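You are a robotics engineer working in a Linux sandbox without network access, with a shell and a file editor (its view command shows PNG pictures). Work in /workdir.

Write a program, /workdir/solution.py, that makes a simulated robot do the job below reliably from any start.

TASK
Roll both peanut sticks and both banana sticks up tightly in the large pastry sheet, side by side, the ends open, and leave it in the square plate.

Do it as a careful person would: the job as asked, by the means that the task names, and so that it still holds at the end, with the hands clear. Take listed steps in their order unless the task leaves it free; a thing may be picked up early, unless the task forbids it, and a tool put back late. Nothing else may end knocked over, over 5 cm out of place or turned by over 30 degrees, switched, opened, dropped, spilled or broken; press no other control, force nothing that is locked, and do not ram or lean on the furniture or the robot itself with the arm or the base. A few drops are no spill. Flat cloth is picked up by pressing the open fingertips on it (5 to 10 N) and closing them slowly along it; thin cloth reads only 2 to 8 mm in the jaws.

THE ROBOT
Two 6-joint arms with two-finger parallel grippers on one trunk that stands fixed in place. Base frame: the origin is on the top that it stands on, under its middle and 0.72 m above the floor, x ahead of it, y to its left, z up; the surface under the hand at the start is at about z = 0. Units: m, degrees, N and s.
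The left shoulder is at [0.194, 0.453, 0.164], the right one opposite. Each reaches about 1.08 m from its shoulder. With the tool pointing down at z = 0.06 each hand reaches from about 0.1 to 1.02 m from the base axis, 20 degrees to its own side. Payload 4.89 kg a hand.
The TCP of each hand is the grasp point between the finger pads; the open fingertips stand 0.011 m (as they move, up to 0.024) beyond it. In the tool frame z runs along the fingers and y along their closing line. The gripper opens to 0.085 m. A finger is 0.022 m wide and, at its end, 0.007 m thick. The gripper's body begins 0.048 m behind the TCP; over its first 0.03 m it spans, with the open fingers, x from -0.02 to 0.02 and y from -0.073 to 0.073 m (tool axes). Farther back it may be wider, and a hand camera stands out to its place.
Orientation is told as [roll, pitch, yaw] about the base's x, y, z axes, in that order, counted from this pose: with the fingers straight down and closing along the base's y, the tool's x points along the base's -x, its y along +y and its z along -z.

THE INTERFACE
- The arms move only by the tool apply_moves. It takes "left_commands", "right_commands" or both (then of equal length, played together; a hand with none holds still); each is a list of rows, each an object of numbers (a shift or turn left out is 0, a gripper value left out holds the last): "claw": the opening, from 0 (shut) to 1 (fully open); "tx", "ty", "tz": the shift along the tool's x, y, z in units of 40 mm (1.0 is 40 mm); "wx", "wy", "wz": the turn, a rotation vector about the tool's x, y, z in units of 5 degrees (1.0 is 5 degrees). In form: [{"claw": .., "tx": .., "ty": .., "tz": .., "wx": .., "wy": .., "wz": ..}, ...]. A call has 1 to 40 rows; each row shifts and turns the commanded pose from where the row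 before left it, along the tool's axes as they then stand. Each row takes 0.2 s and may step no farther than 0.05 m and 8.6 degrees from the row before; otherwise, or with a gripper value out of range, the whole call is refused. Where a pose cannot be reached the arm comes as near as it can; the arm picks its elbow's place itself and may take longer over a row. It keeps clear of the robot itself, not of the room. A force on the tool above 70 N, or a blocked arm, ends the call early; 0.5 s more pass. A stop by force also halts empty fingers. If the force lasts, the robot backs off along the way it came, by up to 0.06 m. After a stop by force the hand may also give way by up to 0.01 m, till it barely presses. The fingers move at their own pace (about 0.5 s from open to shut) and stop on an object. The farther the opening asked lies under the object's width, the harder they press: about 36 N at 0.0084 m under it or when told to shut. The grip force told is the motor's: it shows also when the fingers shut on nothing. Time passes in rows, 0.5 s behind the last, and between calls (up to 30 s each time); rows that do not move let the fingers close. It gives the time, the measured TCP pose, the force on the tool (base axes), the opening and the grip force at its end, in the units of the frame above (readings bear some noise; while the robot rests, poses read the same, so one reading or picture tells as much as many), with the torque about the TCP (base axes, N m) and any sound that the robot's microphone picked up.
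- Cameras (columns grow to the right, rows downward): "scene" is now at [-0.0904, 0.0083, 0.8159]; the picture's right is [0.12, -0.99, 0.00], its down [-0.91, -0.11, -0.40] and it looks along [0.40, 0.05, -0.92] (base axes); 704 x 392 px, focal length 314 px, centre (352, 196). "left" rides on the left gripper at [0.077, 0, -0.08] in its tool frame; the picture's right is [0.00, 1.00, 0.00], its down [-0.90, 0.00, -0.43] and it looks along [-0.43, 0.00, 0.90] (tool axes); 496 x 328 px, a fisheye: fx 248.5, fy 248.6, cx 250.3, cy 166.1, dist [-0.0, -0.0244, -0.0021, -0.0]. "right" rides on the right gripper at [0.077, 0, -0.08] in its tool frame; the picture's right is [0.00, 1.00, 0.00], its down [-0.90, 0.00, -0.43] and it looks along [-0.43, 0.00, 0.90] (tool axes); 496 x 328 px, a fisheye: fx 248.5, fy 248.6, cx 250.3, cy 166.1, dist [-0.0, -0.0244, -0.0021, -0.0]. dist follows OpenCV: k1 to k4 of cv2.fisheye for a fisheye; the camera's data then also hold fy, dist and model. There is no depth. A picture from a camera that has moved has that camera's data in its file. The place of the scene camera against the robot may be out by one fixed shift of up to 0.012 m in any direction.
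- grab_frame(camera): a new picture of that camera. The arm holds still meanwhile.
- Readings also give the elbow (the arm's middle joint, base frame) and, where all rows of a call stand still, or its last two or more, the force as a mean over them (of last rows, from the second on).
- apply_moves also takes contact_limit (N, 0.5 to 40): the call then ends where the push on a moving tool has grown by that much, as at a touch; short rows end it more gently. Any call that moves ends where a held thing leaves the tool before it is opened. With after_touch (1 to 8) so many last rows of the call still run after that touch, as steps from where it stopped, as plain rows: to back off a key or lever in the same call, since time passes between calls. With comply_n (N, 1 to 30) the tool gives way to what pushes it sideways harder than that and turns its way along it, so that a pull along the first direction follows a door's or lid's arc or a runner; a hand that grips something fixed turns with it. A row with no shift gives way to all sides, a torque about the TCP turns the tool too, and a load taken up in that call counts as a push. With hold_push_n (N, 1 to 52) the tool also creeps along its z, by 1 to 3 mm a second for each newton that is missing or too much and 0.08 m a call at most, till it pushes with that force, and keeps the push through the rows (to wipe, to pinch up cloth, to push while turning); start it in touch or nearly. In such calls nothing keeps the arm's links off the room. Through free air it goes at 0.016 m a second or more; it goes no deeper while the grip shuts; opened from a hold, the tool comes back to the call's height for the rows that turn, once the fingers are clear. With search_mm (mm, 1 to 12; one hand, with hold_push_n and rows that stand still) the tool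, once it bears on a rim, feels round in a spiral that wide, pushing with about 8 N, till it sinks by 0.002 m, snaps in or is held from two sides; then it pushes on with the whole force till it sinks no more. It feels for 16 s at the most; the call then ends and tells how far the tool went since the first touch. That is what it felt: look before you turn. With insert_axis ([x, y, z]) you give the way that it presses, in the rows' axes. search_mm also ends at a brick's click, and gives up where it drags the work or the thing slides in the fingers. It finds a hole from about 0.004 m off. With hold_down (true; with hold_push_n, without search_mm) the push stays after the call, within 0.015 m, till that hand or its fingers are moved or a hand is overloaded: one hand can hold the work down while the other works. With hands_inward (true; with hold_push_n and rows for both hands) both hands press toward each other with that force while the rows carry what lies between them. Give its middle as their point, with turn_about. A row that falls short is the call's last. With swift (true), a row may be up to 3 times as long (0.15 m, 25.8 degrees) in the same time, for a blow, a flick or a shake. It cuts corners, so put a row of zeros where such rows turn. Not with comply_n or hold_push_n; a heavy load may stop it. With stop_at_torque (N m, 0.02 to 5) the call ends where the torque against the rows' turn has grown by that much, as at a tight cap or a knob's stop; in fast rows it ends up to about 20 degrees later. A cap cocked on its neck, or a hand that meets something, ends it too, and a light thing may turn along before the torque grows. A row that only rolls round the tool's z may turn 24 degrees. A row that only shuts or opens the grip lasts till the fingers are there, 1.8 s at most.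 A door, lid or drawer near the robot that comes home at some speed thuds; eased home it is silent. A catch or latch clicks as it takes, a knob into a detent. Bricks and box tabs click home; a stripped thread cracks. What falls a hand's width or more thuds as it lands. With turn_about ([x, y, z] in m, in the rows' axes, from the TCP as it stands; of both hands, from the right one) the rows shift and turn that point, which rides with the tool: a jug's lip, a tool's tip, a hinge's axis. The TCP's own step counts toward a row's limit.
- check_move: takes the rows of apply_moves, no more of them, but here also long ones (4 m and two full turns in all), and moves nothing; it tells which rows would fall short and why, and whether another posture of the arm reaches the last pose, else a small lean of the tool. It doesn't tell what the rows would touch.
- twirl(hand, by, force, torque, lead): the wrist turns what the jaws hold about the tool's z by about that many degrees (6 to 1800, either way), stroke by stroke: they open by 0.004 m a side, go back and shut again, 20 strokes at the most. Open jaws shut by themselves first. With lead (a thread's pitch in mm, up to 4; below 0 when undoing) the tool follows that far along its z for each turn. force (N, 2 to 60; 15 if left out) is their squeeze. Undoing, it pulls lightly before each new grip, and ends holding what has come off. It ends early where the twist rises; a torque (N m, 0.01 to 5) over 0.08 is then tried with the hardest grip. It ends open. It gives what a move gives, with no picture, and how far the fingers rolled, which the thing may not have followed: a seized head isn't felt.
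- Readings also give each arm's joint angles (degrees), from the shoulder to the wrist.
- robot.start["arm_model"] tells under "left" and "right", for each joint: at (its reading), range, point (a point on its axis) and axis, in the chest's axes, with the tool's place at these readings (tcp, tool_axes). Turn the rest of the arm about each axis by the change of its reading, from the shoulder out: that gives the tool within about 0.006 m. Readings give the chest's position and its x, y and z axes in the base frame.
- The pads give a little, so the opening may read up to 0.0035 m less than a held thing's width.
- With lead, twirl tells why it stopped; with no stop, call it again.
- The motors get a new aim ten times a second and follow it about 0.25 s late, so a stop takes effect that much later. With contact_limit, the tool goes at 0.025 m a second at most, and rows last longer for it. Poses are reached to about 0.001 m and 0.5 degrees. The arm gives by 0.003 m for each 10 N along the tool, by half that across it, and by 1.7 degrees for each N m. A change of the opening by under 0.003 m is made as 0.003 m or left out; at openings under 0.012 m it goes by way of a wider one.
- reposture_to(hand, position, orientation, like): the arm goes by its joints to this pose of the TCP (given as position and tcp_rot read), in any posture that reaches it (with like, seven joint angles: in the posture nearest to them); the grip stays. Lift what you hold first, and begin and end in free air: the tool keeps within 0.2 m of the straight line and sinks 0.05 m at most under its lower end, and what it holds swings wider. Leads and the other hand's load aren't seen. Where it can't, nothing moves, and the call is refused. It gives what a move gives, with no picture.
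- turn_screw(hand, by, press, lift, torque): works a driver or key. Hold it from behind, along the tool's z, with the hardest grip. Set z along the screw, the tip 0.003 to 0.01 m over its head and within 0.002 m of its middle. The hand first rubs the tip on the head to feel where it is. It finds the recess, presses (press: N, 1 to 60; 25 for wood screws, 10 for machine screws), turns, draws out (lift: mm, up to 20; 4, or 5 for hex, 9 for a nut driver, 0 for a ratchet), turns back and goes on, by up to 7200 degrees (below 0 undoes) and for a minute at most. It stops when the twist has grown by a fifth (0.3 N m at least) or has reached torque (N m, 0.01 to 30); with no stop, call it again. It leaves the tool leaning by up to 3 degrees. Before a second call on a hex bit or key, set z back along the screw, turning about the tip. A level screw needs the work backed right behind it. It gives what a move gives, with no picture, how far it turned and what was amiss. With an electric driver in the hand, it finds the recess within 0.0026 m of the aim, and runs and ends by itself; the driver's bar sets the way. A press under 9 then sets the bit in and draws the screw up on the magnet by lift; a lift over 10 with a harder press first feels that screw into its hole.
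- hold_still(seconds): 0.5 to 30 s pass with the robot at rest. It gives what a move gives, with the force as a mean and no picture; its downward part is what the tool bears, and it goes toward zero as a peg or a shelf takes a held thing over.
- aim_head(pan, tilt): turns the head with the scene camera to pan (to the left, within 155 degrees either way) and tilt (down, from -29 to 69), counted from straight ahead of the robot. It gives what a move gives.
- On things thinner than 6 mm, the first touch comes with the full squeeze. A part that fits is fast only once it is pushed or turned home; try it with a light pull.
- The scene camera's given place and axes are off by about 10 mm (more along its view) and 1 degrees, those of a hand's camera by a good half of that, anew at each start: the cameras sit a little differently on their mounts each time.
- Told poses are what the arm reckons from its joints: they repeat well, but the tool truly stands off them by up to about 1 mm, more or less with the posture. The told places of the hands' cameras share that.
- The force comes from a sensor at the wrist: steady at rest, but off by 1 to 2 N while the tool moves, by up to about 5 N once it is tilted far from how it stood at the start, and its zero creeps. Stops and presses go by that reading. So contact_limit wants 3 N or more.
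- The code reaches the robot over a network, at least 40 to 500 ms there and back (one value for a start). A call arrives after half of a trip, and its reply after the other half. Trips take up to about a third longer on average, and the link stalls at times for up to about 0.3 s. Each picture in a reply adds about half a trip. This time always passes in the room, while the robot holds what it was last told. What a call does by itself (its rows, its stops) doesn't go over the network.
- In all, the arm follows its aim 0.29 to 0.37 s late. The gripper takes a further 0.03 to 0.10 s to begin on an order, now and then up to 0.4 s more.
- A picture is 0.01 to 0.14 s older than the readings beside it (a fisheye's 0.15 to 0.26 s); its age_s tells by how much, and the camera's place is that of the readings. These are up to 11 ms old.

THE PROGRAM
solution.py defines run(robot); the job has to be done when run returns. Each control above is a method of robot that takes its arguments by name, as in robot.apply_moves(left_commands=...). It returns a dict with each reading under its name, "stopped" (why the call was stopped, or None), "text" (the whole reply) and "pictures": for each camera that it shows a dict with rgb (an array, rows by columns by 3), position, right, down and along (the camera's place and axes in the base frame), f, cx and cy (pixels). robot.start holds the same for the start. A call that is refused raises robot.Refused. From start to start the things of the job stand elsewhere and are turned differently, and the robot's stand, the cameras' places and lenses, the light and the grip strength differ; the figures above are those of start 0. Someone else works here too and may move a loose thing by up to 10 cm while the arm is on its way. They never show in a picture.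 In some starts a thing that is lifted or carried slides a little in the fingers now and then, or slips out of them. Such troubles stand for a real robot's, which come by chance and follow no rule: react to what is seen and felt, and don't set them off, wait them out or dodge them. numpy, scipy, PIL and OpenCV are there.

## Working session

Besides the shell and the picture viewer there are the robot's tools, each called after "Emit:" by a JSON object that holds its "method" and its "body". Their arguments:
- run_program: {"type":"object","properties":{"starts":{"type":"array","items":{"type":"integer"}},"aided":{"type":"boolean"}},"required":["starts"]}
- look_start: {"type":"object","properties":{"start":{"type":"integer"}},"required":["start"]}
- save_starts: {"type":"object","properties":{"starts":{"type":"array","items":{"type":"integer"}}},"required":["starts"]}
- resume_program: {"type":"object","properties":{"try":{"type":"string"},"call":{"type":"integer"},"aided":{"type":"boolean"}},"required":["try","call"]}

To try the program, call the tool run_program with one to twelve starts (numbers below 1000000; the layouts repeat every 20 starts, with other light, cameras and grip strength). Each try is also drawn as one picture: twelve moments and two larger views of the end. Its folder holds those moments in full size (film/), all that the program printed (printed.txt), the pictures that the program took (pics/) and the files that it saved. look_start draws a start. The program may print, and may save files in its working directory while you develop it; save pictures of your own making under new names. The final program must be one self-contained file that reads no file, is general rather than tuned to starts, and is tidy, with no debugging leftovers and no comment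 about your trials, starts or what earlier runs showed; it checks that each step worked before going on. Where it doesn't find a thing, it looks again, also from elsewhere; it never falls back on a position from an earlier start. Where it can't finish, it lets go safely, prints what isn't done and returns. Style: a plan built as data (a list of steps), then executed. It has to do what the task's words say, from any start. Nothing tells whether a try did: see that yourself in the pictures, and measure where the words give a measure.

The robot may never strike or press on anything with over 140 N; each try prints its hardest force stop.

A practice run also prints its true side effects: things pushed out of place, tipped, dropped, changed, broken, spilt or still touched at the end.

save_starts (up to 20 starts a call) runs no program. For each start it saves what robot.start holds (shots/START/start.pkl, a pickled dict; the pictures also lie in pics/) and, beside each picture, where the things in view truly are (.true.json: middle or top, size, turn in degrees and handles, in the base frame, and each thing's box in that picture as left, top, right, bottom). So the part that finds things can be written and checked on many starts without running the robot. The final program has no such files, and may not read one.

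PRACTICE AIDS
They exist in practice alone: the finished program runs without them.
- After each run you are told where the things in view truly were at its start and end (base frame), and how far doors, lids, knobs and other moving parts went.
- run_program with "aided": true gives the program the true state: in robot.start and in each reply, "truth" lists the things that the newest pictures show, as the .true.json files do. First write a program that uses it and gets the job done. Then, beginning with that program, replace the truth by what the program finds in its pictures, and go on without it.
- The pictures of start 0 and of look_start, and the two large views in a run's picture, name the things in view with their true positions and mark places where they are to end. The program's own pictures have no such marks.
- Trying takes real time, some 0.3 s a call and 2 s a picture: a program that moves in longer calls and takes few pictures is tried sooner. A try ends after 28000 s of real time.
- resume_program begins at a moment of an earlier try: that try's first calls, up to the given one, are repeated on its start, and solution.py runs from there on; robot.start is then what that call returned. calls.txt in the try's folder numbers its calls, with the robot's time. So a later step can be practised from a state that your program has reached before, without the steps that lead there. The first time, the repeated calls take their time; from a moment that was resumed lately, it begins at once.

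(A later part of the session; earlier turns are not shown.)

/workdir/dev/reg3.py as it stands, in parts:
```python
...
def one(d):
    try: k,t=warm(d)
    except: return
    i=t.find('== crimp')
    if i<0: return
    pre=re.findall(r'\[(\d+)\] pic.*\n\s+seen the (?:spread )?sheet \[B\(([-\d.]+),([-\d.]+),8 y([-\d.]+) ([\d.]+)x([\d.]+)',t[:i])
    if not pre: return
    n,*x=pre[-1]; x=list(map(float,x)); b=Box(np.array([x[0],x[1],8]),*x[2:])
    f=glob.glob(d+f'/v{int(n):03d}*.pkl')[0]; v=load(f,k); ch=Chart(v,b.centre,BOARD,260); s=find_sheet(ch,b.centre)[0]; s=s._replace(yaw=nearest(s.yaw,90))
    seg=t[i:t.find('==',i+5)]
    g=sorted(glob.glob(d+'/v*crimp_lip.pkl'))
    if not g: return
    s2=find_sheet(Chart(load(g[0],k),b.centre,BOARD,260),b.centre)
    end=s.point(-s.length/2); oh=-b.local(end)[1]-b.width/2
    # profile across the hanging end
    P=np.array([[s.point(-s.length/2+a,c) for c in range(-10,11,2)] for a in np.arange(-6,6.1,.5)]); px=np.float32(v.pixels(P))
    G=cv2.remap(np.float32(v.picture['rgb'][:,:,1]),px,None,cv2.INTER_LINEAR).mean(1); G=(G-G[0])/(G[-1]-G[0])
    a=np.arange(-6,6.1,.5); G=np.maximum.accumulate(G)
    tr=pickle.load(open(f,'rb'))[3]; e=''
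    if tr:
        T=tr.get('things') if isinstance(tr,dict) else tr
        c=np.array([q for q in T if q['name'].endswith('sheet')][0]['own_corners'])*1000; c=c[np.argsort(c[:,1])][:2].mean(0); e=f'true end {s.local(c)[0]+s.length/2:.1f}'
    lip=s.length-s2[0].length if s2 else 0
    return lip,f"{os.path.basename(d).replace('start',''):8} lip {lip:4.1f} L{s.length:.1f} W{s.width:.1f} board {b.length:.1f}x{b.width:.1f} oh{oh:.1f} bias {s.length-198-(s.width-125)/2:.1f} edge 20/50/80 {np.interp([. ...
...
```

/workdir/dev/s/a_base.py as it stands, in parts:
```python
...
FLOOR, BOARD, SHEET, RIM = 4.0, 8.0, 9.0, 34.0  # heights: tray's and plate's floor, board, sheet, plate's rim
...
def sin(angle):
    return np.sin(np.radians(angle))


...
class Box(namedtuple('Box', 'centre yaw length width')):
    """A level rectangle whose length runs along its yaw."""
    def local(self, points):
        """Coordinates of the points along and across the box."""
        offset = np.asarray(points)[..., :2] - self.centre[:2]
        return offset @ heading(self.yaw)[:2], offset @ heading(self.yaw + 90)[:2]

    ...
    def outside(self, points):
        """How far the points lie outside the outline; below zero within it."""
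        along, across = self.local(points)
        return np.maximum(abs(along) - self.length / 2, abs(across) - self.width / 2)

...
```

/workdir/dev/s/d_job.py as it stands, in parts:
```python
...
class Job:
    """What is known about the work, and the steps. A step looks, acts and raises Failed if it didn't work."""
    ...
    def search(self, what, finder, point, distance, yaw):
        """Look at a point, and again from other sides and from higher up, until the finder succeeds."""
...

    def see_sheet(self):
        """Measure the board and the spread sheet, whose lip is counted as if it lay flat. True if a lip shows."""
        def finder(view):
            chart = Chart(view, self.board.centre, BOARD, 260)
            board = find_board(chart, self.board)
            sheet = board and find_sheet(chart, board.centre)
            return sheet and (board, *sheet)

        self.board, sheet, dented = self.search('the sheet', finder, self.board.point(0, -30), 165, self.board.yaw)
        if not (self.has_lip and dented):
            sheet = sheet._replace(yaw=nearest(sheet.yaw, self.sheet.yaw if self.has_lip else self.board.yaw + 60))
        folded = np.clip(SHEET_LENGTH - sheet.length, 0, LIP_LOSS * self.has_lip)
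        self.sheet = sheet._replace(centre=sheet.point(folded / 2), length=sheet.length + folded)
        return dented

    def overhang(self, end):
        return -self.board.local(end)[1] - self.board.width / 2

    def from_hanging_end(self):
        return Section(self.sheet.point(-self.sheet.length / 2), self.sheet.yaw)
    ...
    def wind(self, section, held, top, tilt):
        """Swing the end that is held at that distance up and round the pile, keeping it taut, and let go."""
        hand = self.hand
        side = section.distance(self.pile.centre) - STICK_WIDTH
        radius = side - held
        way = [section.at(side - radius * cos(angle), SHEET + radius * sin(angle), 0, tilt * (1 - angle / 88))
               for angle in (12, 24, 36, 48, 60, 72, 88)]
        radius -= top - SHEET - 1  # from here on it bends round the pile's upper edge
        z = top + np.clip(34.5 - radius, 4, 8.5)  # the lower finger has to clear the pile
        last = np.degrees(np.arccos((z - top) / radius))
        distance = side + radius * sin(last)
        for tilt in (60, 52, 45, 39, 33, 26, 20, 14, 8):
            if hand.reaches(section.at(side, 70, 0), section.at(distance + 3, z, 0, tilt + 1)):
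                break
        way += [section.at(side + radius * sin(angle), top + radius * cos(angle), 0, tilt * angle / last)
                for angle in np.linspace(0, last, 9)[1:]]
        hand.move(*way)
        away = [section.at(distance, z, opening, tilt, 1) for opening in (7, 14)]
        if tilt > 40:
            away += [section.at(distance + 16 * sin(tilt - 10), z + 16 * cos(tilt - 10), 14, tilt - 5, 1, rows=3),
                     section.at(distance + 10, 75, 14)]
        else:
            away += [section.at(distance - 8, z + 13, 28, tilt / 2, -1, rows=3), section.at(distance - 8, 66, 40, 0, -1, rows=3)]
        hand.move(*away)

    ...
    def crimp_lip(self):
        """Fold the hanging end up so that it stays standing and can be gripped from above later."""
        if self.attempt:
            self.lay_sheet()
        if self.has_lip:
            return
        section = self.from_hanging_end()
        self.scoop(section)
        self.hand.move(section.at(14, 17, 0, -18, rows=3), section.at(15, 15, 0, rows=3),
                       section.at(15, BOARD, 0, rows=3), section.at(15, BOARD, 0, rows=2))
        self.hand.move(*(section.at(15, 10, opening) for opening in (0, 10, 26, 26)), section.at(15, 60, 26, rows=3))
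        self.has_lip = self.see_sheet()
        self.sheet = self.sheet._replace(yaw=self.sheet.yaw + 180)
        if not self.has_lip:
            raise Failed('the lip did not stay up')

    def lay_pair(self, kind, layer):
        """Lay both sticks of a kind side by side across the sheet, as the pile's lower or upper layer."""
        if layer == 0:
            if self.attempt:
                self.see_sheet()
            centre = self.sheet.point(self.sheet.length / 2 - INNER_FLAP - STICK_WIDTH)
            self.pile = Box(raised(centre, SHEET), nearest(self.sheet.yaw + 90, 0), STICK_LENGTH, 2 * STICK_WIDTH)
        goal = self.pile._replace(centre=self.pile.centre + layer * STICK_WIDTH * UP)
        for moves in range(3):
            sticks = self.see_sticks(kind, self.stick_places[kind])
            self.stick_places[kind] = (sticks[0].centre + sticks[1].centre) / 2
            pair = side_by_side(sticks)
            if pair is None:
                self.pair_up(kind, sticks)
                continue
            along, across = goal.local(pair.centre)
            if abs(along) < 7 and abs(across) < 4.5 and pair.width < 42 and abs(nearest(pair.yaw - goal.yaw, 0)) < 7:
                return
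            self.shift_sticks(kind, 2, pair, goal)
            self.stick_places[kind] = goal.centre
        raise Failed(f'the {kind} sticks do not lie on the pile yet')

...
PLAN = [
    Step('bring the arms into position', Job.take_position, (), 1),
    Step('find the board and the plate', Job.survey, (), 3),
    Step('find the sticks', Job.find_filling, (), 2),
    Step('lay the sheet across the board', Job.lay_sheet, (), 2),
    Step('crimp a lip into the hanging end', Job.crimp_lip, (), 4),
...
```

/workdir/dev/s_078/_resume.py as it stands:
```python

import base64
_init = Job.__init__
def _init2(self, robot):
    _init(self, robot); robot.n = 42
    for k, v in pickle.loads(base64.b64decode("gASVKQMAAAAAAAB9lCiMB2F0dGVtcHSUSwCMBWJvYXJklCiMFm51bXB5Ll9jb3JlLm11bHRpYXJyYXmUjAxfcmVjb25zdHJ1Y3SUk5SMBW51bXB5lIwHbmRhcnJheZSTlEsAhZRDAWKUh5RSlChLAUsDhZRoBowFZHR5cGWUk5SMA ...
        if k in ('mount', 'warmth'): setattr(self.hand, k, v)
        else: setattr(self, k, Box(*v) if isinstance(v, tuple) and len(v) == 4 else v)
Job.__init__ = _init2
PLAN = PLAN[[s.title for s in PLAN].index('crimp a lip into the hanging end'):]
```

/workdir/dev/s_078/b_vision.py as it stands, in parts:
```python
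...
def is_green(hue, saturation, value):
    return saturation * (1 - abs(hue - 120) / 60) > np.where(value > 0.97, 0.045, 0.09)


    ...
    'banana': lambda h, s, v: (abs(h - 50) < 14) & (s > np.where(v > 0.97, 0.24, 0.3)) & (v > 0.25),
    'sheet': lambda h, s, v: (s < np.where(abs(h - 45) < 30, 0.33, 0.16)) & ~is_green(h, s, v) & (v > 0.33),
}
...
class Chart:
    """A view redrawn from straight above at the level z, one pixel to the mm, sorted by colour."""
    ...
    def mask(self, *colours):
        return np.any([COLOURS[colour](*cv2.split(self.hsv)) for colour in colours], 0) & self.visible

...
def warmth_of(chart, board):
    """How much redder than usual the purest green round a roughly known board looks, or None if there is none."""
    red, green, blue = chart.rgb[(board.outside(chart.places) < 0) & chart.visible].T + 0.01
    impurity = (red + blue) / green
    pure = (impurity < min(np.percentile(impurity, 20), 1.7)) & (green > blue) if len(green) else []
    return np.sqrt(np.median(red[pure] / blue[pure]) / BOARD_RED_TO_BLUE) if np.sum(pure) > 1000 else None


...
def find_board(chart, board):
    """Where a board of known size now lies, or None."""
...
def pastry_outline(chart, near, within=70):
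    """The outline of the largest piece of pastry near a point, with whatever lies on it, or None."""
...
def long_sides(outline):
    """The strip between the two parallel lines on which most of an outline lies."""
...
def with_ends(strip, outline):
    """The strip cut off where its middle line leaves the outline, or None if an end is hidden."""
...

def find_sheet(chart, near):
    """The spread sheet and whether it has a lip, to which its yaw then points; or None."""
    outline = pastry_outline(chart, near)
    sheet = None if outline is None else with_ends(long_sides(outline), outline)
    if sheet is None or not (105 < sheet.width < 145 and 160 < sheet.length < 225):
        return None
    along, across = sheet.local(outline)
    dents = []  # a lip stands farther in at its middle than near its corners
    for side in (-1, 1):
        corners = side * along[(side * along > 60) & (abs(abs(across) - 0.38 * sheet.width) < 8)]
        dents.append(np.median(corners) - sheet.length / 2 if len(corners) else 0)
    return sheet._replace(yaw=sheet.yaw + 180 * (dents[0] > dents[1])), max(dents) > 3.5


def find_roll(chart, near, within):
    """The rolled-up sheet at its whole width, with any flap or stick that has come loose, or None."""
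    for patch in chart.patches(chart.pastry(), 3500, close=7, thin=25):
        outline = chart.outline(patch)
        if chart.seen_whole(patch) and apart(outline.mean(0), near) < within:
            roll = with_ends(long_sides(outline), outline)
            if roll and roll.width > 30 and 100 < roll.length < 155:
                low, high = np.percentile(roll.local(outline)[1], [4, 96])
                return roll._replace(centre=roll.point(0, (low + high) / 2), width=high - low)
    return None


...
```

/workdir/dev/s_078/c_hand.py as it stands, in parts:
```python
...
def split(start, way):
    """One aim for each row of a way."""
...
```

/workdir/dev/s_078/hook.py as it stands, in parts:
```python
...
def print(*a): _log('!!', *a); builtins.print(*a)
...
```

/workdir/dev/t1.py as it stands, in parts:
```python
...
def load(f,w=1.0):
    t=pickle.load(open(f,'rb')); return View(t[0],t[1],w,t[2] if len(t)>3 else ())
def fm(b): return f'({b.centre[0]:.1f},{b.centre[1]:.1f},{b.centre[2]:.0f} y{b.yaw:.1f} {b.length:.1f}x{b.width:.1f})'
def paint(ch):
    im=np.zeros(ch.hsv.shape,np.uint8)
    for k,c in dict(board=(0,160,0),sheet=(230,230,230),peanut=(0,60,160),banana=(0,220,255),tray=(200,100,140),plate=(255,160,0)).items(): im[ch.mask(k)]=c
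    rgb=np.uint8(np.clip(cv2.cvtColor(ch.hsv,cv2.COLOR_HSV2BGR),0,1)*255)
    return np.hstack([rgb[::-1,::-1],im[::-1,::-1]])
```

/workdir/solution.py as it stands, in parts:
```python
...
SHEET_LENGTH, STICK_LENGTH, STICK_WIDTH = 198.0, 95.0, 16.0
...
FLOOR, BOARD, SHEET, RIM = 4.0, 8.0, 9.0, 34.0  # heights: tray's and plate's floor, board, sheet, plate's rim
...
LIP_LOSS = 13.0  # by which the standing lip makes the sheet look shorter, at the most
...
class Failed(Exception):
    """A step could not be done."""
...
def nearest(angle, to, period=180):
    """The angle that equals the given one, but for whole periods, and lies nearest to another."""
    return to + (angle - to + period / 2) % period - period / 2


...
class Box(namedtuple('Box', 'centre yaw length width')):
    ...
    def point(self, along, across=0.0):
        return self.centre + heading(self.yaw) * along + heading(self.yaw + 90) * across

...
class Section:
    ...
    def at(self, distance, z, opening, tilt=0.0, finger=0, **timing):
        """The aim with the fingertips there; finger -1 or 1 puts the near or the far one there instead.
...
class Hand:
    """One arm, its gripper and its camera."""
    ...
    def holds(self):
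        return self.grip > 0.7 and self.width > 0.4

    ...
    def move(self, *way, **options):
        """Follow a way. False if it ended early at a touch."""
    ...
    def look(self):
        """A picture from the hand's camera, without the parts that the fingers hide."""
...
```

View /tmp/a.png

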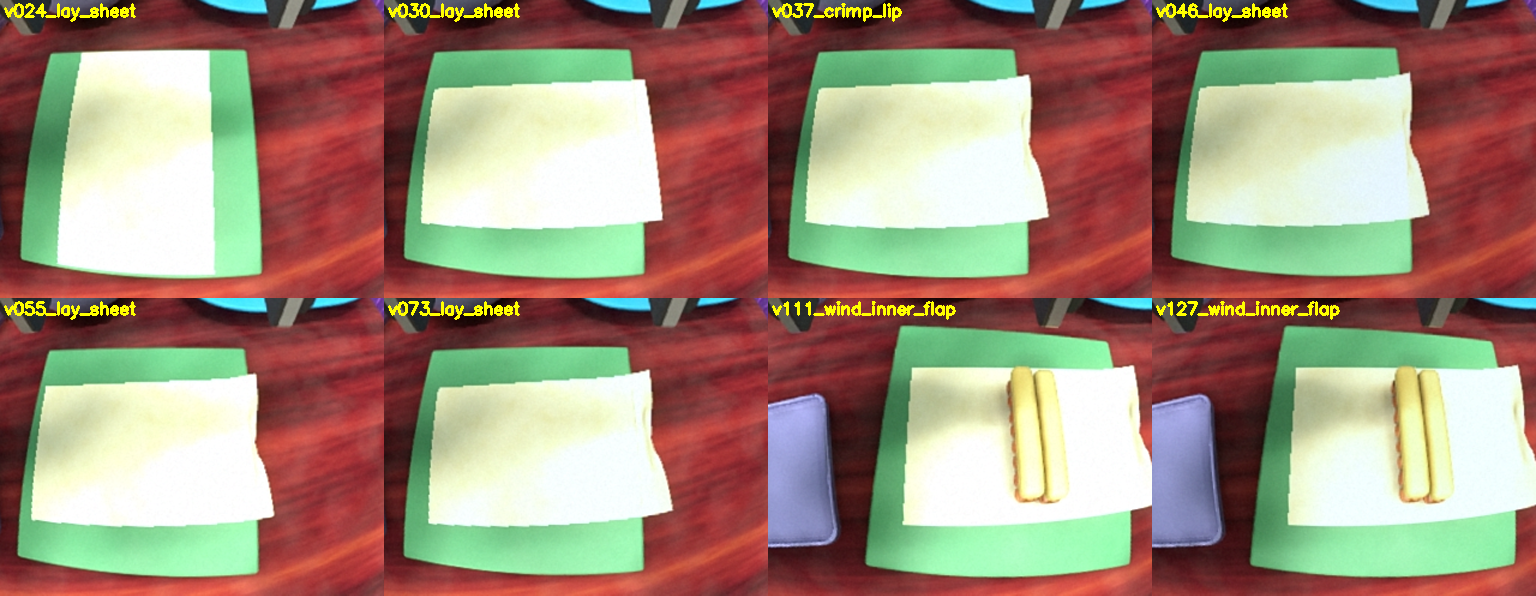

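```bash
cd /workdir; cat dev/t1.py; grep mount runs/078_*/log.txt | sed -E 's/runs.078_start//; s/B\(.*\)//'
```

```text
import glob, pickle, sys, os
for p in 'a_base b_vision c_hand d_job'.split(): exec(open(f'/workdir/dev/s/{p}.py').read())
def load(f,w=1.0):
    t=pickle.load(open(f,'rb')); return View(t[0],t[1],w,t[2] if len(t)>3 else ())
def fm(b): return f'({b.centre[0]:.1f},{b.centre[1]:.1f},{b.centre[2]:.0f} y{b.yaw:.1f} {b.length:.1f}x{b.width:.1f})'
def paint(ch):
    im=np.zeros(ch.hsv.shape,np.uint8)
    for k,c in dict(board=(0,160,0),sheet=(230,230,230),peanut=(0,60,160),banana=(0,220,255),tray=(200,100,140),plate=(255,160,0)).items(): im[ch.mask(k)]=c
    rgb=np.uint8(np.clip(cv2.cvtColor(ch.hsv,cv2.COLOR_HSV2BGR),0,1)*255)
    return np.hstack([rgb[::-1,::-1],im[::-1,::-1]])
900/log.txt:    mount [-2.3 -8.2 -0.3 -0.1  0.7 -0.4]  warmth 0.98
901/log.txt:    mount [ 4.1  4.6  1.3  0.1 -0.2  0.4]  warmth 1.04
904/log.txt:    mount [-1.   0.3 -8.3 -0.5  1.  -0.3]  warmth 0.99
908/log.txt:    mount [  0.9   0.3 -14.7   0.2  -0.4  -0. ]  warmth 1.05
909/log.txt:    mount [-1.   1.6 -9.7 -0.   0.3  0. ]  warmth 0.94
910/log.txt:    mount [-12.5  -0.7   8.1   0.    0.2   0. ]  warmth 1.03
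913/log.txt:    mount [-5.4 -3.8 -3.8  0.2 -0.2 -0.1]  warmth 1.06
915/log.txt:    mount [-0.6  5.1  0.2 -0.4 -0.1 -0.3]  warmth 1.04
916/log.txt:    mount [-5.7  7.3 -6.9 -0.4 -0.1 -0.5]  warmth 0.94
917/log.txt:    mount [ 0.3  5.3 -2.   0.5  0.2 -0.2]  warmth 1.01
918/log.txt:    mount [ 2.1 -0.8  9.6 -0.4  0.   0.1]  warmth 0.96
919/log.txt:    mount [-3.7 -0.2  0.7  0.2  0.7 -0.2]  warmth 1.02
```

```bash
cd /workdir; cat > /tmp/t.py <<'E'
exec(open('dev/t1.py').read())
ims=[]
for w in (1.0,1.03):
  v=load('runs/078_start910/v030_lay_sheet.pkl',w)
  ch=Chart(v,[250,43],BOARD,140); ims.append(cv2.resize(paint(ch),None,fx=2,fy=2,interpolation=cv2.INTER_NEAREST))
  print(w,[fm(x) if isinstance(x,Box) else x for x in find_sheet(Chart(v,[250,43],BOARD,260),np.array([250,43,8]))])
  for y in range(100,135,3):
    p=np.array([262,y]); i=np.int32(p-ch.corner); print(y,np.round(ch.rgb[i[0],i[1]],2),np.round(ch.hsv[i[0],i[1]],2))
cv2.imwrite('/tmp/a.png',np.vstack(ims))
E
python3 /tmp/t.py
```

```text
1.0 ['(246.1,26.8,8 y80.7 191.3x121.5)', np.True_]
100 [0.79 0.82 0.65] [69.84  0.21  0.82]
103 [0.78 0.81 0.64] [71.08  0.21  0.81]
106 [0.77 0.81 0.65] [74.36  0.2   0.81]
109 [0.76 0.79 0.63] [73.63  0.21  0.79]
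112 [0.75 0.79 0.62] [72.5   0.21  0.79]
115 [0.74 0.77 0.6 ] [71.77  0.23  0.77]
118 [0.74 0.77 0.6 ] [71.65  0.22  0.77]
121 [0.73 0.77 0.61] [74.28  0.21  0.77]
124 [0.73 0.77 0.62] [75.3   0.2   0.77]
127 [0.68 0.76 0.6 ] [90.04  0.21  0.76]
130 [0.31 0.51 0.34] [128.17   0.39   0.51]
133 [0.25 0.5  0.32] [137.56   0.5    0.5 ]
1.03 ['(245.2,21.7,8 y80.9 181.0x121.7)', np.True_]
100 [0.79 0.82 0.69] [72.73  0.16  0.82]
103 [0.78 0.81 0.68] [74.55  0.16  0.81]
106 [0.77 0.81 0.69] [79.35  0.15  0.81]
109 [0.76 0.81 0.67] [83.62  0.18  0.81]
112 [0.75 0.81 0.66] [82.37  0.19  0.81]
115 [0.74 0.8  0.64] [81.32  0.2   0.8 ]
118 [0.74 0.79 0.64] [81.8   0.19  0.79]
121 [0.73 0.79 0.65] [85.06  0.19  0.79]
124 [0.73 0.8  0.65] [86.62  0.18  0.8 ]
127 [0.68 0.78 0.63] [101.53   0.19   0.78]
130 [0.31 0.52 0.36] [133.38   0.41   0.52]
133 [0.25 0.52 0.34] [141.01   0.52   0.52]
```

View /tmp/a.png

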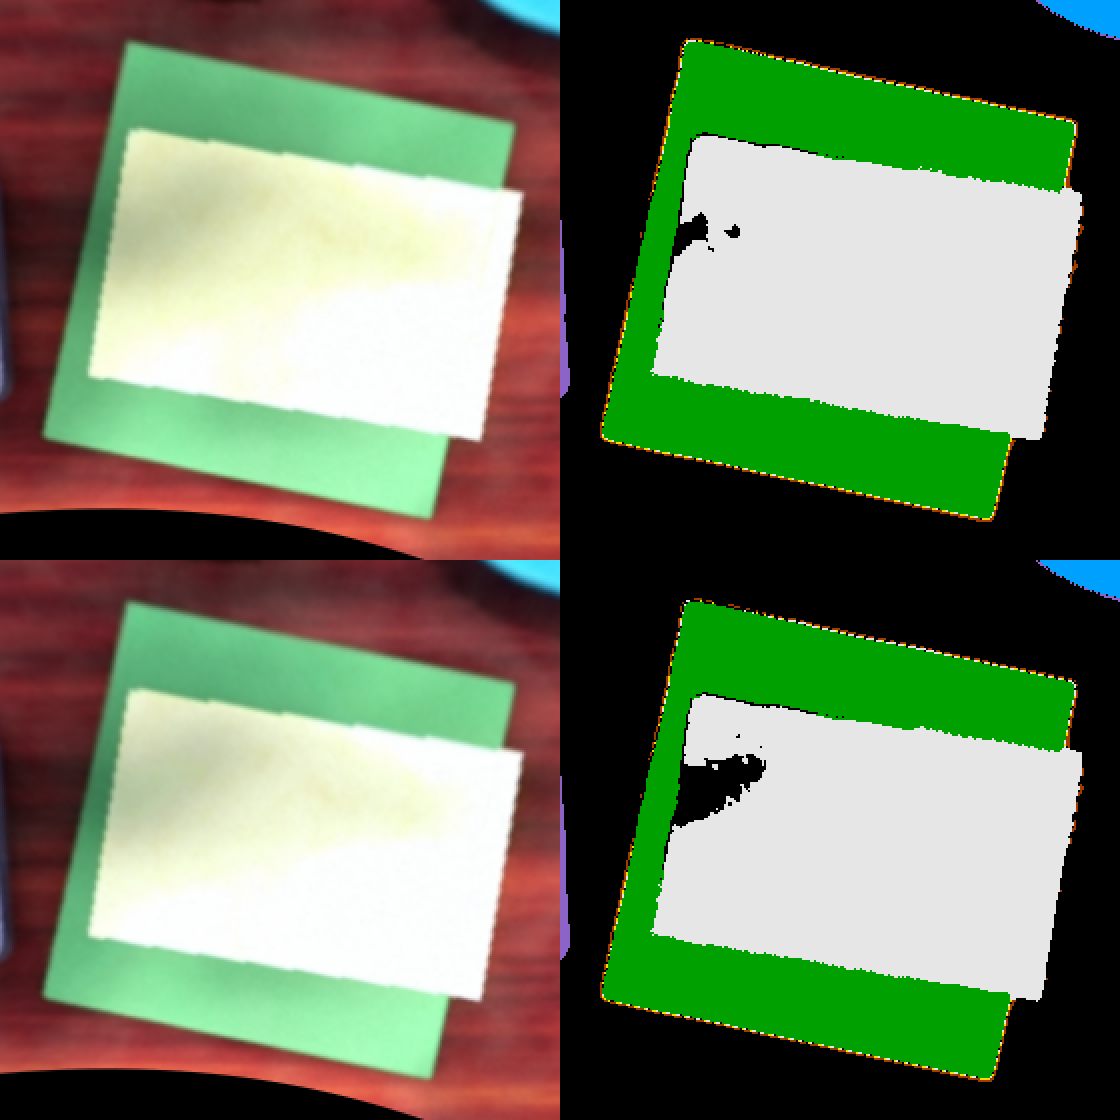

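```bash
cd /workdir; cat > dev/marg.py <<'E'
exec(open('/workdir/dev/t1.py').read())
import re
from multiprocessing import Pool
def one(r):
    t=open(r+'/log.txt').read(); m=re.search(r'warmth ([\d.]+)',t)
    S=[];B=[];T=[]; n=None; w=float(m[1]) if m else None
    for l in t.split('\n'):
        m=re.match(r'\[(\d+)\] pic',l)
        if m: n=int(m[1])
        m=re.match(r'\s+seen the (?:spread )?sheet \[B\(([-\d.]+),([-\d.]+),\d+ y([-\d.]+) ([\d.]+)x([\d.]+)\) B\(([-\d.]+),([-\d.]+),\d+ y([-\d.]+) ([\d.]+)x([\d.]+)',l)
        if m:
            a=list(map(float,m.groups())); b=Box(np.array([a[0],a[1],8]),*a[2:5]); s=Box(np.array([a[5],a[6],8]),*a[7:10])
            f=glob.glob(f'{r}/v{n:03d}_*.pkl')[0]
            if w is None: w=warmth_of(Chart(load(f),b.centre,BOARD),b) or 1
            ch=Chart(load(f,w),b.centre,BOARD,130); h,sa,v=cv2.split(ch.hsv); g=sa*(1-abs(h-120)/60)
            si=(s.outside(ch.places)<-5)&ch.visible; bi=(b.outside(ch.places)<-5)&(s._replace(length=s.length+26).outside(ch.places)>8)&ch.visible
            lo=v<=0.97
            S.append([np.percentile(g[si&lo],99.5) if (si&lo).sum()>200 else -1, 1-ch.mask('sheet')[si].mean()])
            B.append([np.percentile(g[bi&lo],0.5) if (bi&lo).sum()>200 else 1, 1-ch.mask('board')[bi].mean()])
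            c=ch.rgb[bi&(v<0.9)]
            if len(c)>500: T.append(np.median(c[:,1]/np.sqrt(c[:,0]*c[:,2])))
    if not S: return ''
    S=np.array(S);B=np.array(B)
    return f'{r[-12:]} w{w:.2f} tint{np.median(T):.2f} sheet g<{S[:,0].max():.3f} miss{S[:,1].max():.3f}  board g>{B[:,0].min():.3f} miss{B[:,1].max():.3f}'
with Pool(4) as p: print('\n'.join(p.map(one,sys.argv[1:])))
E
python3 dev/marg.py runs/046_* runs/053_* runs/066_* runs/072_* runs/078_* 2>&1 | tail -70
```

```text
/046_start15 w1.00 tint1.57 sheet g<0.022 miss0.194  board g>0.243 miss0.000
046_start301 w1.02 tint1.56 sheet g<0.037 miss0.177  board g>0.218 miss0.000
046_start305 w0.97 tint1.57 sheet g<0.014 miss0.191  board g>0.238 miss0.000
046_start306 w1.09 tint1.54 sheet g<0.013 miss0.193  board g>0.251 miss0.000
046_start309 w1.07 tint1.57 sheet g<0.056 miss0.190  board g>0.256 miss0.000
046_start310 w0.99 tint1.60 sheet g<0.034 miss0.198  board g>0.251 miss0.000
046_start312 w0.98 tint1.56 sheet g<0.030 miss0.199  board g>0.241 miss0.000
s/046_start4 w1.00 tint1.53 sheet g<0.012 miss0.190  board g>0.244 miss0.000
053_start500 w1.01 tint1.58 sheet g<0.056 miss0.002  board g>0.252 miss0.000
053_start501 w1.02 tint1.54 sheet g<-0.001 miss0.000  board g>0.229 miss0.000
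053_start503 w1.08 tint1.64 sheet g<0.051 miss0.004  board g>0.284 miss0.000
053_start504 w0.97 tint1.54 sheet g<0.007 miss0.000  board g>0.236 miss0.000
053_start505 w0.98 tint1.65 sheet g<0.029 miss0.000  board g>0.258 miss0.000
053_start507 w1.02 tint1.54 sheet g<0.025 miss0.000  board g>0.249 miss0.000
053_start508 w1.06 tint1.60 sheet g<0.017 miss0.002  board g>0.262 miss0.000
053_start509 w1.00 tint1.49 sheet g<0.044 miss0.001  board g>0.230 miss0.000
053_start510 w0.97 tint1.57 sheet g<-0.021 miss0.000  board g>0.233 miss0.001
053_start511 w1.01 tint1.56 sheet g<0.022 miss0.000  board g>0.244 miss0.000
053_start513 w1.02 tint1.54 sheet g<-0.000 miss0.000  board g>0.247 miss0.000
053_start514 w1.01 tint1.53 sheet g<-0.022 miss0.000  board g>0.236 miss0.000
066_start500 w1.01 tint1.53 sheet g<0.172 miss0.004  board g>0.251 miss0.000
066_start503 w1.08 tint1.64 sheet g<0.050 miss0.005  board g>0.273 miss0.000
066_start511 w1.01 tint1.54 sheet g<0.020 miss0.001  board g>0.244 miss0.000
066_start514 w1.01 tint1.58 sheet g<-0.020 miss0.000  board g>0.237 miss0.000
066_start602 w1.09 tint1.60 sheet g<0.026 miss0.000  board g>0.263 miss0.000
066_start606 w1.02 tint1.58 sheet g<0.167 miss0.006  board g>0.018 miss0.011
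066_start612 w1.02 tint1.59 sheet g<0.174 miss0.006  board g>0.212 miss0.001
066_start615 w1.02 tint1.59 sheet g<0.017 miss0.000  board g>0.244 miss0.000
066_start616 w1.04 tint1.56 sheet g<0.048 miss0.002  board g>0.212 miss0.003
066_start617 w0.98 tint1.62 sheet g<-0.013 miss0.000  board g>0.246 miss0.000
066_start618 w0.97 tint1.54 sheet g<-0.018 miss0.000  board g>0.223 miss0.000
066_start619 w0.97 tint1.54 sheet g<-0.019 miss0.000  board g>0.191 miss0.000
072_start700 w1.03 tint1.62 sheet g<0.325 miss0.018  board g>0.258 miss0.000
072_start701 w1.08 tint1.65 sheet g<0.202 miss0.009  board g>0.287 miss0.000
072_start702 w1.07 tint1.58 sheet g<0.311 miss0.011  board g>0.261 miss0.000
072_start703 w1.03 tint1.54 sheet g<0.012 miss0.000  board g>0.219 miss0.000
072_start704 w1.06 tint1.61 sheet g<0.232 miss0.012  board g>0.260 miss0.000
072_start705 w0.97 tint1.63 sheet g<0.169 miss0.008  board g>0.243 miss0.000
072_start706 w1.03 tint1.56 sheet g<0.043 miss0.000  board g>0.242 miss0.000
072_start707 w1.05 tint1.62 sheet g<0.072 miss0.006  board g>0.252 miss0.000

072_start711 w1.01 tint1.54 sheet g<0.069 miss0.001  board g>0.232 miss0.000
072_start712 w1.02 tint1.55 sheet g<0.207 miss0.012  board g>0.256 miss0.000
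072_start714 w0.97 tint1.57 sheet g<-0.019 miss0.000  board g>0.257 miss0.000
078_start900 w0.98 tint1.60 sheet g<-0.011 miss0.000  board g>0.238 miss0.000
078_start901 w1.04 tint1.60 sheet g<0.008 miss0.000  board g>0.261 miss0.000
078_start904 w0.99 tint1.62 sheet g<0.021 miss0.000  board g>0.247 miss0.000
078_start908 w1.05 tint1.62 sheet g<0.036 miss0.000  board g>0.266 miss0.000
078_start909 w0.94 tint1.55 sheet g<-0.022 miss0.000  board g>0.225 miss0.000
078_start910 w1.03 tint1.64 sheet g<0.076 miss0.034  board g>0.219 miss0.000
078_start913 w1.06 tint1.57 sheet g<0.000 miss0.000  board g>0.240 miss0.000
078_start915 w1.04 tint1.59 sheet g<-0.000 miss0.000  board g>0.248 miss0.000
078_start916 w0.94 tint1.63 sheet g<0.006 miss0.000  board g>0.240 miss0.000
078_start917 w1.01 tint1.59 sheet g<0.022 miss0.000  board g>0.253 miss0.000
078_start918 w0.96 tint1.53 sheet g<-1.000 miss0.000  board g>0.225 miss0.000
078_start919 w1.02 tint1.60 sheet g<0.017 miss0.000  board g>0.246 miss0.000
```

```bash
cd /workdir; cat > dev/cmp.py <<'E'
# compare the finders of two versions on all stored pictures
import glob, pickle, sys, re, numpy as np
from multiprocessing import Pool
def env(d):
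    e={}
    for p in 'a_base b_vision'.split(): exec(open(f'/workdir/dev/{d}/{p}.py').read(),e)
    return e
A,B=env(sys.argv[1]),env('s')
def res(e,f,w,bc,kind):
    t=pickle.load(open(f,'rb')); v=e['View'](t[0],t[1],w,t[2] if len(t)>3 else ())
    if kind=='sheet':
        ch=e['Chart'](v,bc.centre,8,260); b=e['find_board'](ch,e['Box'](*bc)); s=e['find_sheet'](ch,bc.centre)
        if not s or not b: return None
        return [*b.centre[:2],b.yaw,*s[0].centre[:2],s[0].yaw%360 if s[1] else s[0].yaw%180,s[0].length,s[0].width,float(s[1])]
    if kind=='roll':
        r=e['find_roll'](e['Chart'](v,bc.centre,bc.centre[2]+30,330),bc.centre,260)
        return r and [*r.centre[:2],r.yaw%180,r.length,r.width]
def one(r):
    t=open(r+'/log.txt').read(); m=re.search(r'warmth ([\d.]+)',t); w=float(m[1]) if m else 1; out=[]
    for l in t.split('\n'):
        m=re.match(r'\[(\d+)\] pic',l)
        if m: n=int(m[1])
        m=re.match(r'\s+seen (the sheet|a closed roll) \[?B\(([-\d.]+),([-\d.]+),(\d+) y([-\d.]+) ([\d.]+)x([\d.]+)\)',l)
        if m:
            a=list(map(float,m.groups()[1:])); kind=m[1].split()[-1]; b=A['Box'](np.array([a[0],a[1],6]),*a[3:6])
            f=glob.glob(f'{r}/v{n:03d}_*.pkl')[0]
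            out.append((f,kind,res(A,f,w,b,kind),res(B,f,w,b,kind)))
    return out
np.set_printoptions(suppress=True,precision=1,linewidth=200)
with Pool(4) as p: R=sum(p.map(one,sys.argv[2:]),[])
for kind in ('sheet','roll'):
    D=[]
    for f,k,a,b in R:
        if k!=kind: continue
        if a is None or b is None: print(f[5:],a is None,b is None); continue
        d=np.array(b)-a; D.append(d)
        if abs(d).max()>3 or kind=='sheet' and d[-1]: print(f[5:],np.array(a),d)
    print(kind,len(D),'median',np.round(np.median(D,0),2).tolist(),'p95',np.round(np.percentile(np.abs(D),95,axis=0),2).tolist())
E
python3 - <<'E'
p='/workdir/dev/s/b_vision.py'; s=open(p).read()
s=s.replace("np.where(value > 0.97, 0.045, 0.09)","np.where(value > 0.97, 0.045, 0.13)")
s=s.replace("np.where(abs(h - 45) < 30, 0.33, 0.16)","np.where(abs(h - 60) < 45, 0.33, 0.16)")
open(p,'w').write(s)
E
nproc; time python3 dev/cmp.py s_078 runs/053_* runs/066_* runs/072_* runs/078_* | cut -c1-220
```

```text
2
072_start700/v058_lay_sheet.pkl [181.7  62.1   7.2 181.9  60.  274.7 184.8 121.4   1. ] [-0.  -0.1 -0.   0.3 -0.4 -0.3  5.   1.   0. ]
072_start700/v064_lay_sheet.pkl [181.7  62.    7.2 182.6  55.6  94.5 189.3 121.4   0. ] [ -0.1  -0.1  -0.    0.1   0.4 179.8   0.8   0.4   1. ]
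072_start702/v024_lay_sheet.pkl [248.9   0.1   0.1 251.6   0.3   0.2 202.  122.2   0. ] [-0.  -0.1 -0.  -2.5  0.1  0.2  5.   0.6  0. ]
072_start704/v024_lay_sheet.pkl [198.8  58.1  -0.4 202.3  58.3 179.6 200.5 121.4   0. ] [-0.  -0.1 -0.  -2.5  0.1  0.1  5.   1.   0. ]
072_start711/v024_lay_sheet.pkl [243.1  51.5  -2.1 245.3  51.6 177.7 201.5 123.4   0. ] [-0.  -0.1 -0.  -1.5  0.2  0.2  3.   1.3  0. ]
072_start711/v055_crimp_lip.pkl [242.9  51.7  -2.1 243.7  47.5 265.7 184.7 122.8   1. ] [-0.1 -0.1  0.   0.1 -0.9 -0.1  4.1  1.3  0. ]
072_start711/v058_lay_sheet.pkl [242.9  51.5  -2.  243.8  47.8 265.7 184.3 122.6   1. ] [-0.1 -0.1 -0.   0.  -1.3 -0.1  4.6  1.4  0. ]
072_start712/v036_lay_sheet.pkl [269.6   0.5  -0.9 271.1  -4.5  91.9 199.7 121.    0. ] [-0.  -0.1 -0.   0.2  0.9 -0.4  2.   1.2  1. ]
078_start908/v024_lay_sheet.pkl [246.5  64.   -3.5 248.7  63.9 176.3 201.  122.9   0. ] [-0.1 -0.1  0.  -1.7  0.2  0.1  3.4  1.5  0. ]
078_start910/v030_lay_sheet.pkl [249.3  42.6 -12.  245.2  21.5  80.9 180.6 121.6   1. ] [-0.1 -0.  -0.   1.6  7.9 -0.3 16.1  1.  -1. ]
078_start910/v037_crimp_lip.pkl [249.4  42.6 -12.  245.5  23.   80.8 172.3 121.3   1. ] [ -0.1  -0.   -0.    1.9   9.2 179.6  18.9   1.    0. ]
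078_start910/v040_lay_sheet.pkl [249.4  42.6 -12.  245.8  25.1  81.  176.7 121.7   1. ] [ -0.1  -0.1  -0.    1.6   7.  179.7  14.4   1.    0. ]
078_start910/v049_lay_sheet.pkl [249.4  42.2 -12.  246.   23.1  80.9 173.3 121.4   1. ] [ -0.    0.    0.    2.1   9.5 179.6  19.5   1.1   0. ]
078_start910/v055_lay_sheet.pkl [249.5  42.5 -12.  247.   28.5  81.  174.8 122.3   1. ] [ -0.    0.1   0.    1.2   7.7 180.1  15.6   0.3   0. ]
078_start910/v067_lay_sheet.pkl [249.   42.4 -12.  245.2  25.8 260.9 179.4 120.6   1. ] [-0.  -0.   0.   0.8  4.5 -0.3  9.   0.4  0. ]
078_start910/v073_lay_sheet.pkl [249.3  42.5 -12.  244.8  19.2  81.7 178.2 121.4   1. ] [ -0.1  -0.   -0.    1.3   6.2 179.6  12.6   0.8   0. ]
078_start915/v024_lay_sheet.pkl [234.6 -13.9 -16.7 236.5 -14.3 163.4 200.2 122.9   0. ] [-0.  -0.  -0.  -2.3  0.8 -0.   4.8  0.8  0. ]
sheet 211 median [-0.03, -0.05, -0.0, 0.14, 0.46, -0.09, 0.99, 1.06, 0.0] p95 [0.11, 0.15, 0.06, 1.09, 0.94, 0.39, 4.71, 1.68, 0.0]
066_start511/v128_tighten.pkl [244.6  57.2   0.1 123.   64. ] [  0.3   0.  179.9   0.5   2. ]
066_start511/v172_serve.pkl True True
066_start511/v187_inspect.pkl True True
066_start511/v194_inspect.pkl True True
066_start514/v152_serve.pkl True True
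066_start514/v174_serve.pkl True True
066_start514/v205_serve.pkl True True
066_start612/v124_serve.pkl [271.3  -9.8 174.3 130.4  49.6] [-0.1  2.7  4.7  0.5  2.8]
072_start702/v165_serve.pkl [251.6  -3.5   0.  130.   46. ] [  1.   -0.1 179.4   1.9   0.2]
roll 124 median [0.0, 0.0, 0.0, 0.0, 0.0] p95 [0.4, 0.41, 0.34, 1.73, 1.41]
real	0m22.151s
user	0m37.318s
sys	0m3.744s
```

```bash
cd /workdir; cat > dev/dents.py <<'E'
exec(open('/workdir/dev/t1.py').read())
import re
from multiprocessing import Pool
def dents(ch,near):
    outline = pastry_outline(ch, near); sheet = with_ends(long_sides(outline), outline)
    along, across = sheet.local(outline); d=[]
    for side in (-1, 1):
        corners = side * along[(side * along > 60) & (abs(abs(across) - 0.38 * sheet.width) < 8)]
        d.append(np.median(corners) - sheet.length / 2 if len(corners) else 0)
    if sin(sheet.yaw)<0: d=d[::-1]
    return d,sheet.length
def one(r):
    t=open(r+'/log.txt').read(); m=re.search(r'warmth ([\d.]+)',t); w=float(m[1]) if m else 1; out=[]
    t=t[t.find('== crimp'):]
    for l in t.split('\n'):
        m=re.match(r'\[(\d+)\] pic',l)
        if m: n=int(m[1])
        if re.match(r'\[\d+\] drag_sheet l2[0-9]',l): out.append('TURN')
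        m=re.match(r'\s+seen (the sheet) \[?B\(([-\d.]+),([-\d.]+),(\d+) y([-\d.]+) ([\d.]+)x([\d.]+)\)',l)
        if m:
            c=np.array([float(m[2]),float(m[3]),8]); f=glob.glob(f'{r}/v{n:03d}_*.pkl')[0]
            d,L=dents(Chart(load(f,w),c,8,200),c); out.append(f'{d[0]:.0f}/{d[1]:.0f}:{L:.0f}')
    return r[5:].replace('_start','_')+' '+' '.join(out)
with Pool(2) as p: print('\n'.join(p.map(one,sys.argv[1:])))
E
python3 dev/dents.py runs/053_* runs/066_* runs/072_* runs/078_*
```

```text
053_500 TURN
053_501 TURN
053_503 TURN
053_504 TURN
053_505 TURN
053_507 TURN
053_508 TURN
053_509 TURN
053_510 TURN
053_511 TURN
053_513 TURN
053_514 TURN
066_500 TURN
066_503 TURN
066_511 TURN
066_514 TURN
066_602 TURN
066_606 TURN
066_612 TURN
066_615 TURN
066_616 TURN
066_617 TURN
066_618 TURN
066_619 TURN
072_700 9/1:186 7/0:190 6/-0:190 TURN -1/7:188 -0/11:189 0/8:188 0/8:188 0/10:188
072_701 -2/-0:200 3/-0:193 3/0:194 4/-0:191 TURN 1/10:187 -4/12:193 -1/10:191
072_702 14/0:179 15/1:177 TURN -2/18:183 -1/21:186 -0/17:182 0/15:182 -0/15:184
072_703 5/-0:190 6/0:190 TURN 0/10:191 -0/9:190 -1/8:190
072_704 5/-0:195 5/-0:195 3/-0:196 2/0:197 5/-0:194 5/-0:194 5/-0:195 5/-1:195
072_705 7/-0:189 7/-0:189 TURN -1/10:189 -0/10:189 -0/9:188
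072_706 8/-0:190 9/0:189 TURN -3/11:191 0/11:191 1/10:190 0/10:189
072_707 9/0:189 7/0:190 TURN -2/9:192 1/11:190 0/10:191 0/9:191
072_708 
072_711 7/0:189 7/0:189 TURN -3/10:190 1/11:188 0/10:188 0/10:188 1/10:187
072_712 4/-1:195 4/-1:195 TURN -0/8:195 -1/11:194 -2/8:195
072_714 6/0:189 6/0:189 TURN -2/9:191 0/9:189 -0/8:190 0/8:189
078_900 7/0:192 6/0:193 TURN -2/8:196 1/7:192 -0/7:194 -0/7:195 -0/7:195
078_901 9/0:192 9/-0:192 TURN -1/10:191 -0/11:190
078_904 10/0:189 11/0:188 TURN 0/10:191 -0/11:189 0/10:191 -0/10:191
078_908 11/0:186 12/0:186 TURN 1/13:187 1/12:176 -2/10:188 1/10:189 -0/9:191 -0/9:190
078_909 7/-0:187 8/0:186 TURN -1/10:191 0/9:188 0/8:188 0/9:187
078_910 7/-1:191 7/-0:191 8/-1:193 8/-0:190 7/-1:188 8/-1:191
078_913 8/-0:190 8/-0:191 TURN 0/15:190 0/12:190
078_915 7/0:190 7/0:190 TURN -1/8:192 0/8:192 0/8:191
078_916 8/-1:190 8/-0:190 TURN 0/11:192 0/10:191 0/9:190
078_917 7/-0:190 8/-0:190 TURN -1/12:191 0/10:190 0/10:189
078_918 8/0:186 8/-0:186 TURN 1/11:186 0/10:186
078_919 6/0:192 5/0:192 TURN -1/9:194 -1/8:193
```

```bash
cd /workdir; python3 - <<'E'
p='/workdir/dev/s/b_vision.py'; s=open(p).read()
old=s[s.index('def find_sheet('):s.index('def find_roll(')]
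new='''def find_sheet(chart, near, yaw):
    """The spread sheet, turned to point along that yaw, and whether its rear and its front end show a lip; or None."""
    outline = pastry_outline(chart, near)
    sheet = None if outline is None else with_ends(long_sides(outline), outline)
    if sheet is None or not (105 < sheet.width < 145 and 160 < sheet.length < 225):
        return None
    sheet = sheet._replace(yaw=nearest(sheet.yaw, yaw))
    along, across = sheet.local(outline)
    lips = []  # a lip stands farther in at its middle than near its corners
    for side in (-1, 1):
        corners = side * along[(side * along > 60) & (abs(abs(across) - 0.38 * sheet.width) < 8)]
        lips.append(len(corners) > 0 and np.median(corners) > sheet.length / 2 + 3.5)
    return sheet, *lips


'''
s=s.replace(old,new); open(p,'w').write(s)
p='/workdir/dev/s/d_job.py'; s=open(p).read()
old=s[s.index('    def see_sheet('):s.index('    def overhang(')]
new='''    def see_sheet(self):
        """Measure the board and the spread sheet, whose yaw points to its lip, counted as if that lay flat.

        Returns whether the other end shows a lip.
        """
        def finder(view):
            chart = Chart(view, self.board.centre, BOARD, 260)
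            board = find_board(chart, self.board)
            sheet = board and find_sheet(chart, board.centre, self.sheet.yaw if self.has_lip else board.yaw + 60)
            return sheet and (board, *sheet)

        self.board, sheet, rear, front = self.search('the sheet', finder, self.board.point(0, -30), 165, self.board.yaw)
        if self.has_lip and rear and not front:
            sheet = sheet._replace(yaw=sheet.yaw + 180)
        folded = np.clip(SHEET_LENGTH - sheet.length, 0, LIP_LOSS * self.has_lip)
        self.sheet = sheet._replace(centre=sheet.point(folded / 2), length=sheet.length + folded)
        return rear

'''
s=s.replace(old,new)
old=s[s.index("        self.hand.move(*(section.at(15, 10, opening)"):s.index('    def lay_pair(')]
new='''        held = self.hand.holds()
        self.hand.move(*(section.at(15, 10, opening) for opening in (0, 10, 26, 26)), section.at(15, 60, 26, rows=3))
        if not (held and self.see_sheet()):
            raise Failed('the lip did not stay up' if held else 'the sheet slipped out of the jaws')
        self.has_lip, self.sheet = True, self.sheet._replace(yaw=self.sheet.yaw + 180)

'''
s=s.replace(old,new)
s=s.replace("        radius -= top - SHEET - 1  # from here on it bends round the pile's upper edge\n","        radius = max(radius - (top - SHEET - 1), 12)  # from here on it bends round the pile's upper edge\n")
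open(p,'w').write(s)
E
cat > dev/r.py <<'E'
# r.py RUN:CALL[,RUN:CALL..] [extra files]: build solution.py so that it resumes at the step that was running at that call
import sys, re, base64, subprocess, pickle
S = []
for item in sys.argv[1].split(','):
    run, call = item.split(':'); call = int(call); best = None; pos = None
    for l in open(f'/workdir/runs/{run}/log.txt'):
        m = re.match(r'== (.*) call (\d+)', l)
        if m and int(m[2]) <= call: best = (m[1], int(m[2]))
        m = re.match(r'\[(\d+)\] \w+ l\d+ t=([\d.]+) p=\[(.*?)\]', l)
        if m and int(m[1]) <= call: pos = [float(x) for x in m[3].split()] + [float(m[2])]
    S.append((pos, call, best[0], base64.b64encode(open(f'/workdir/runs/{run}/state{best[1]:03d}.pkl', 'rb').read()).decode()))
    print(best, pos)
open('/workdir/dev/s/_resume.py', 'w').write(f'''
import base64
_S = {S!r}
_init = Job.__init__
def _init2(self, robot):
    _init(self, robot)
    here = np.array([*self.hand.aim.position, robot.start['time_s']])
    _, robot.n, title, blob = min(_S, key=lambda s: np.linalg.norm(here - s[0]))
    for k, v in pickle.loads(base64.b64decode(blob)).items():
        if k in ('mount', 'warmth'): setattr(self.hand, k, v)
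        else: setattr(self, k, Box(*v) if isinstance(v, tuple) and len(v) == 4 else v)
    PLAN[:] = PLAN[[s.title for s in PLAN].index(title):][:STEPS]
Job.__init__ = _init2
STEPS = 99
''')
subprocess.run(['/workdir/dev/b.sh', '_resume.py', *sys.argv[2:]])
E
cat > dev/s/x1.py <<'E'
STEPS = 1
_move = Hand.move
def _move2(self, *way, **o):
    if sys._getframe(1).f_code.co_name == 'wind' and len(way) > 10:
        for part in (way[:7], way[7:9], way[9:11], way[11:13], way[13:]):
            _move(self, *part); self.look()
        return True
    return _move(self, *way, **o)
Hand.move = _move2
E
python3 dev/r.py 078_start901:30,078_start909:115 x1.py; sed -n '28,32p;113,117p' runs/078_start909/calls.txt | cut -c1-100
```

```text
1343 ../../solution.py
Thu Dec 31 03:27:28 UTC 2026
('crimp a lip into the hanging end', 30) [279.8, 21.4, 173.1, 55.9]
('wind the outer flap round them', 115) [245.5, -6.9, 149.1, 169.6]
28 37.2 s check_move
29 39.0 s apply_moves
30 39.1 s grab_frame
31 41.2 s apply_moves
32 43.1 s apply_moves
113 168.1 s check_move
114 169.6 s apply_moves
115 169.6 s grab_frame
116 169.8 s check_move
117 171.2 s apply_moves
```

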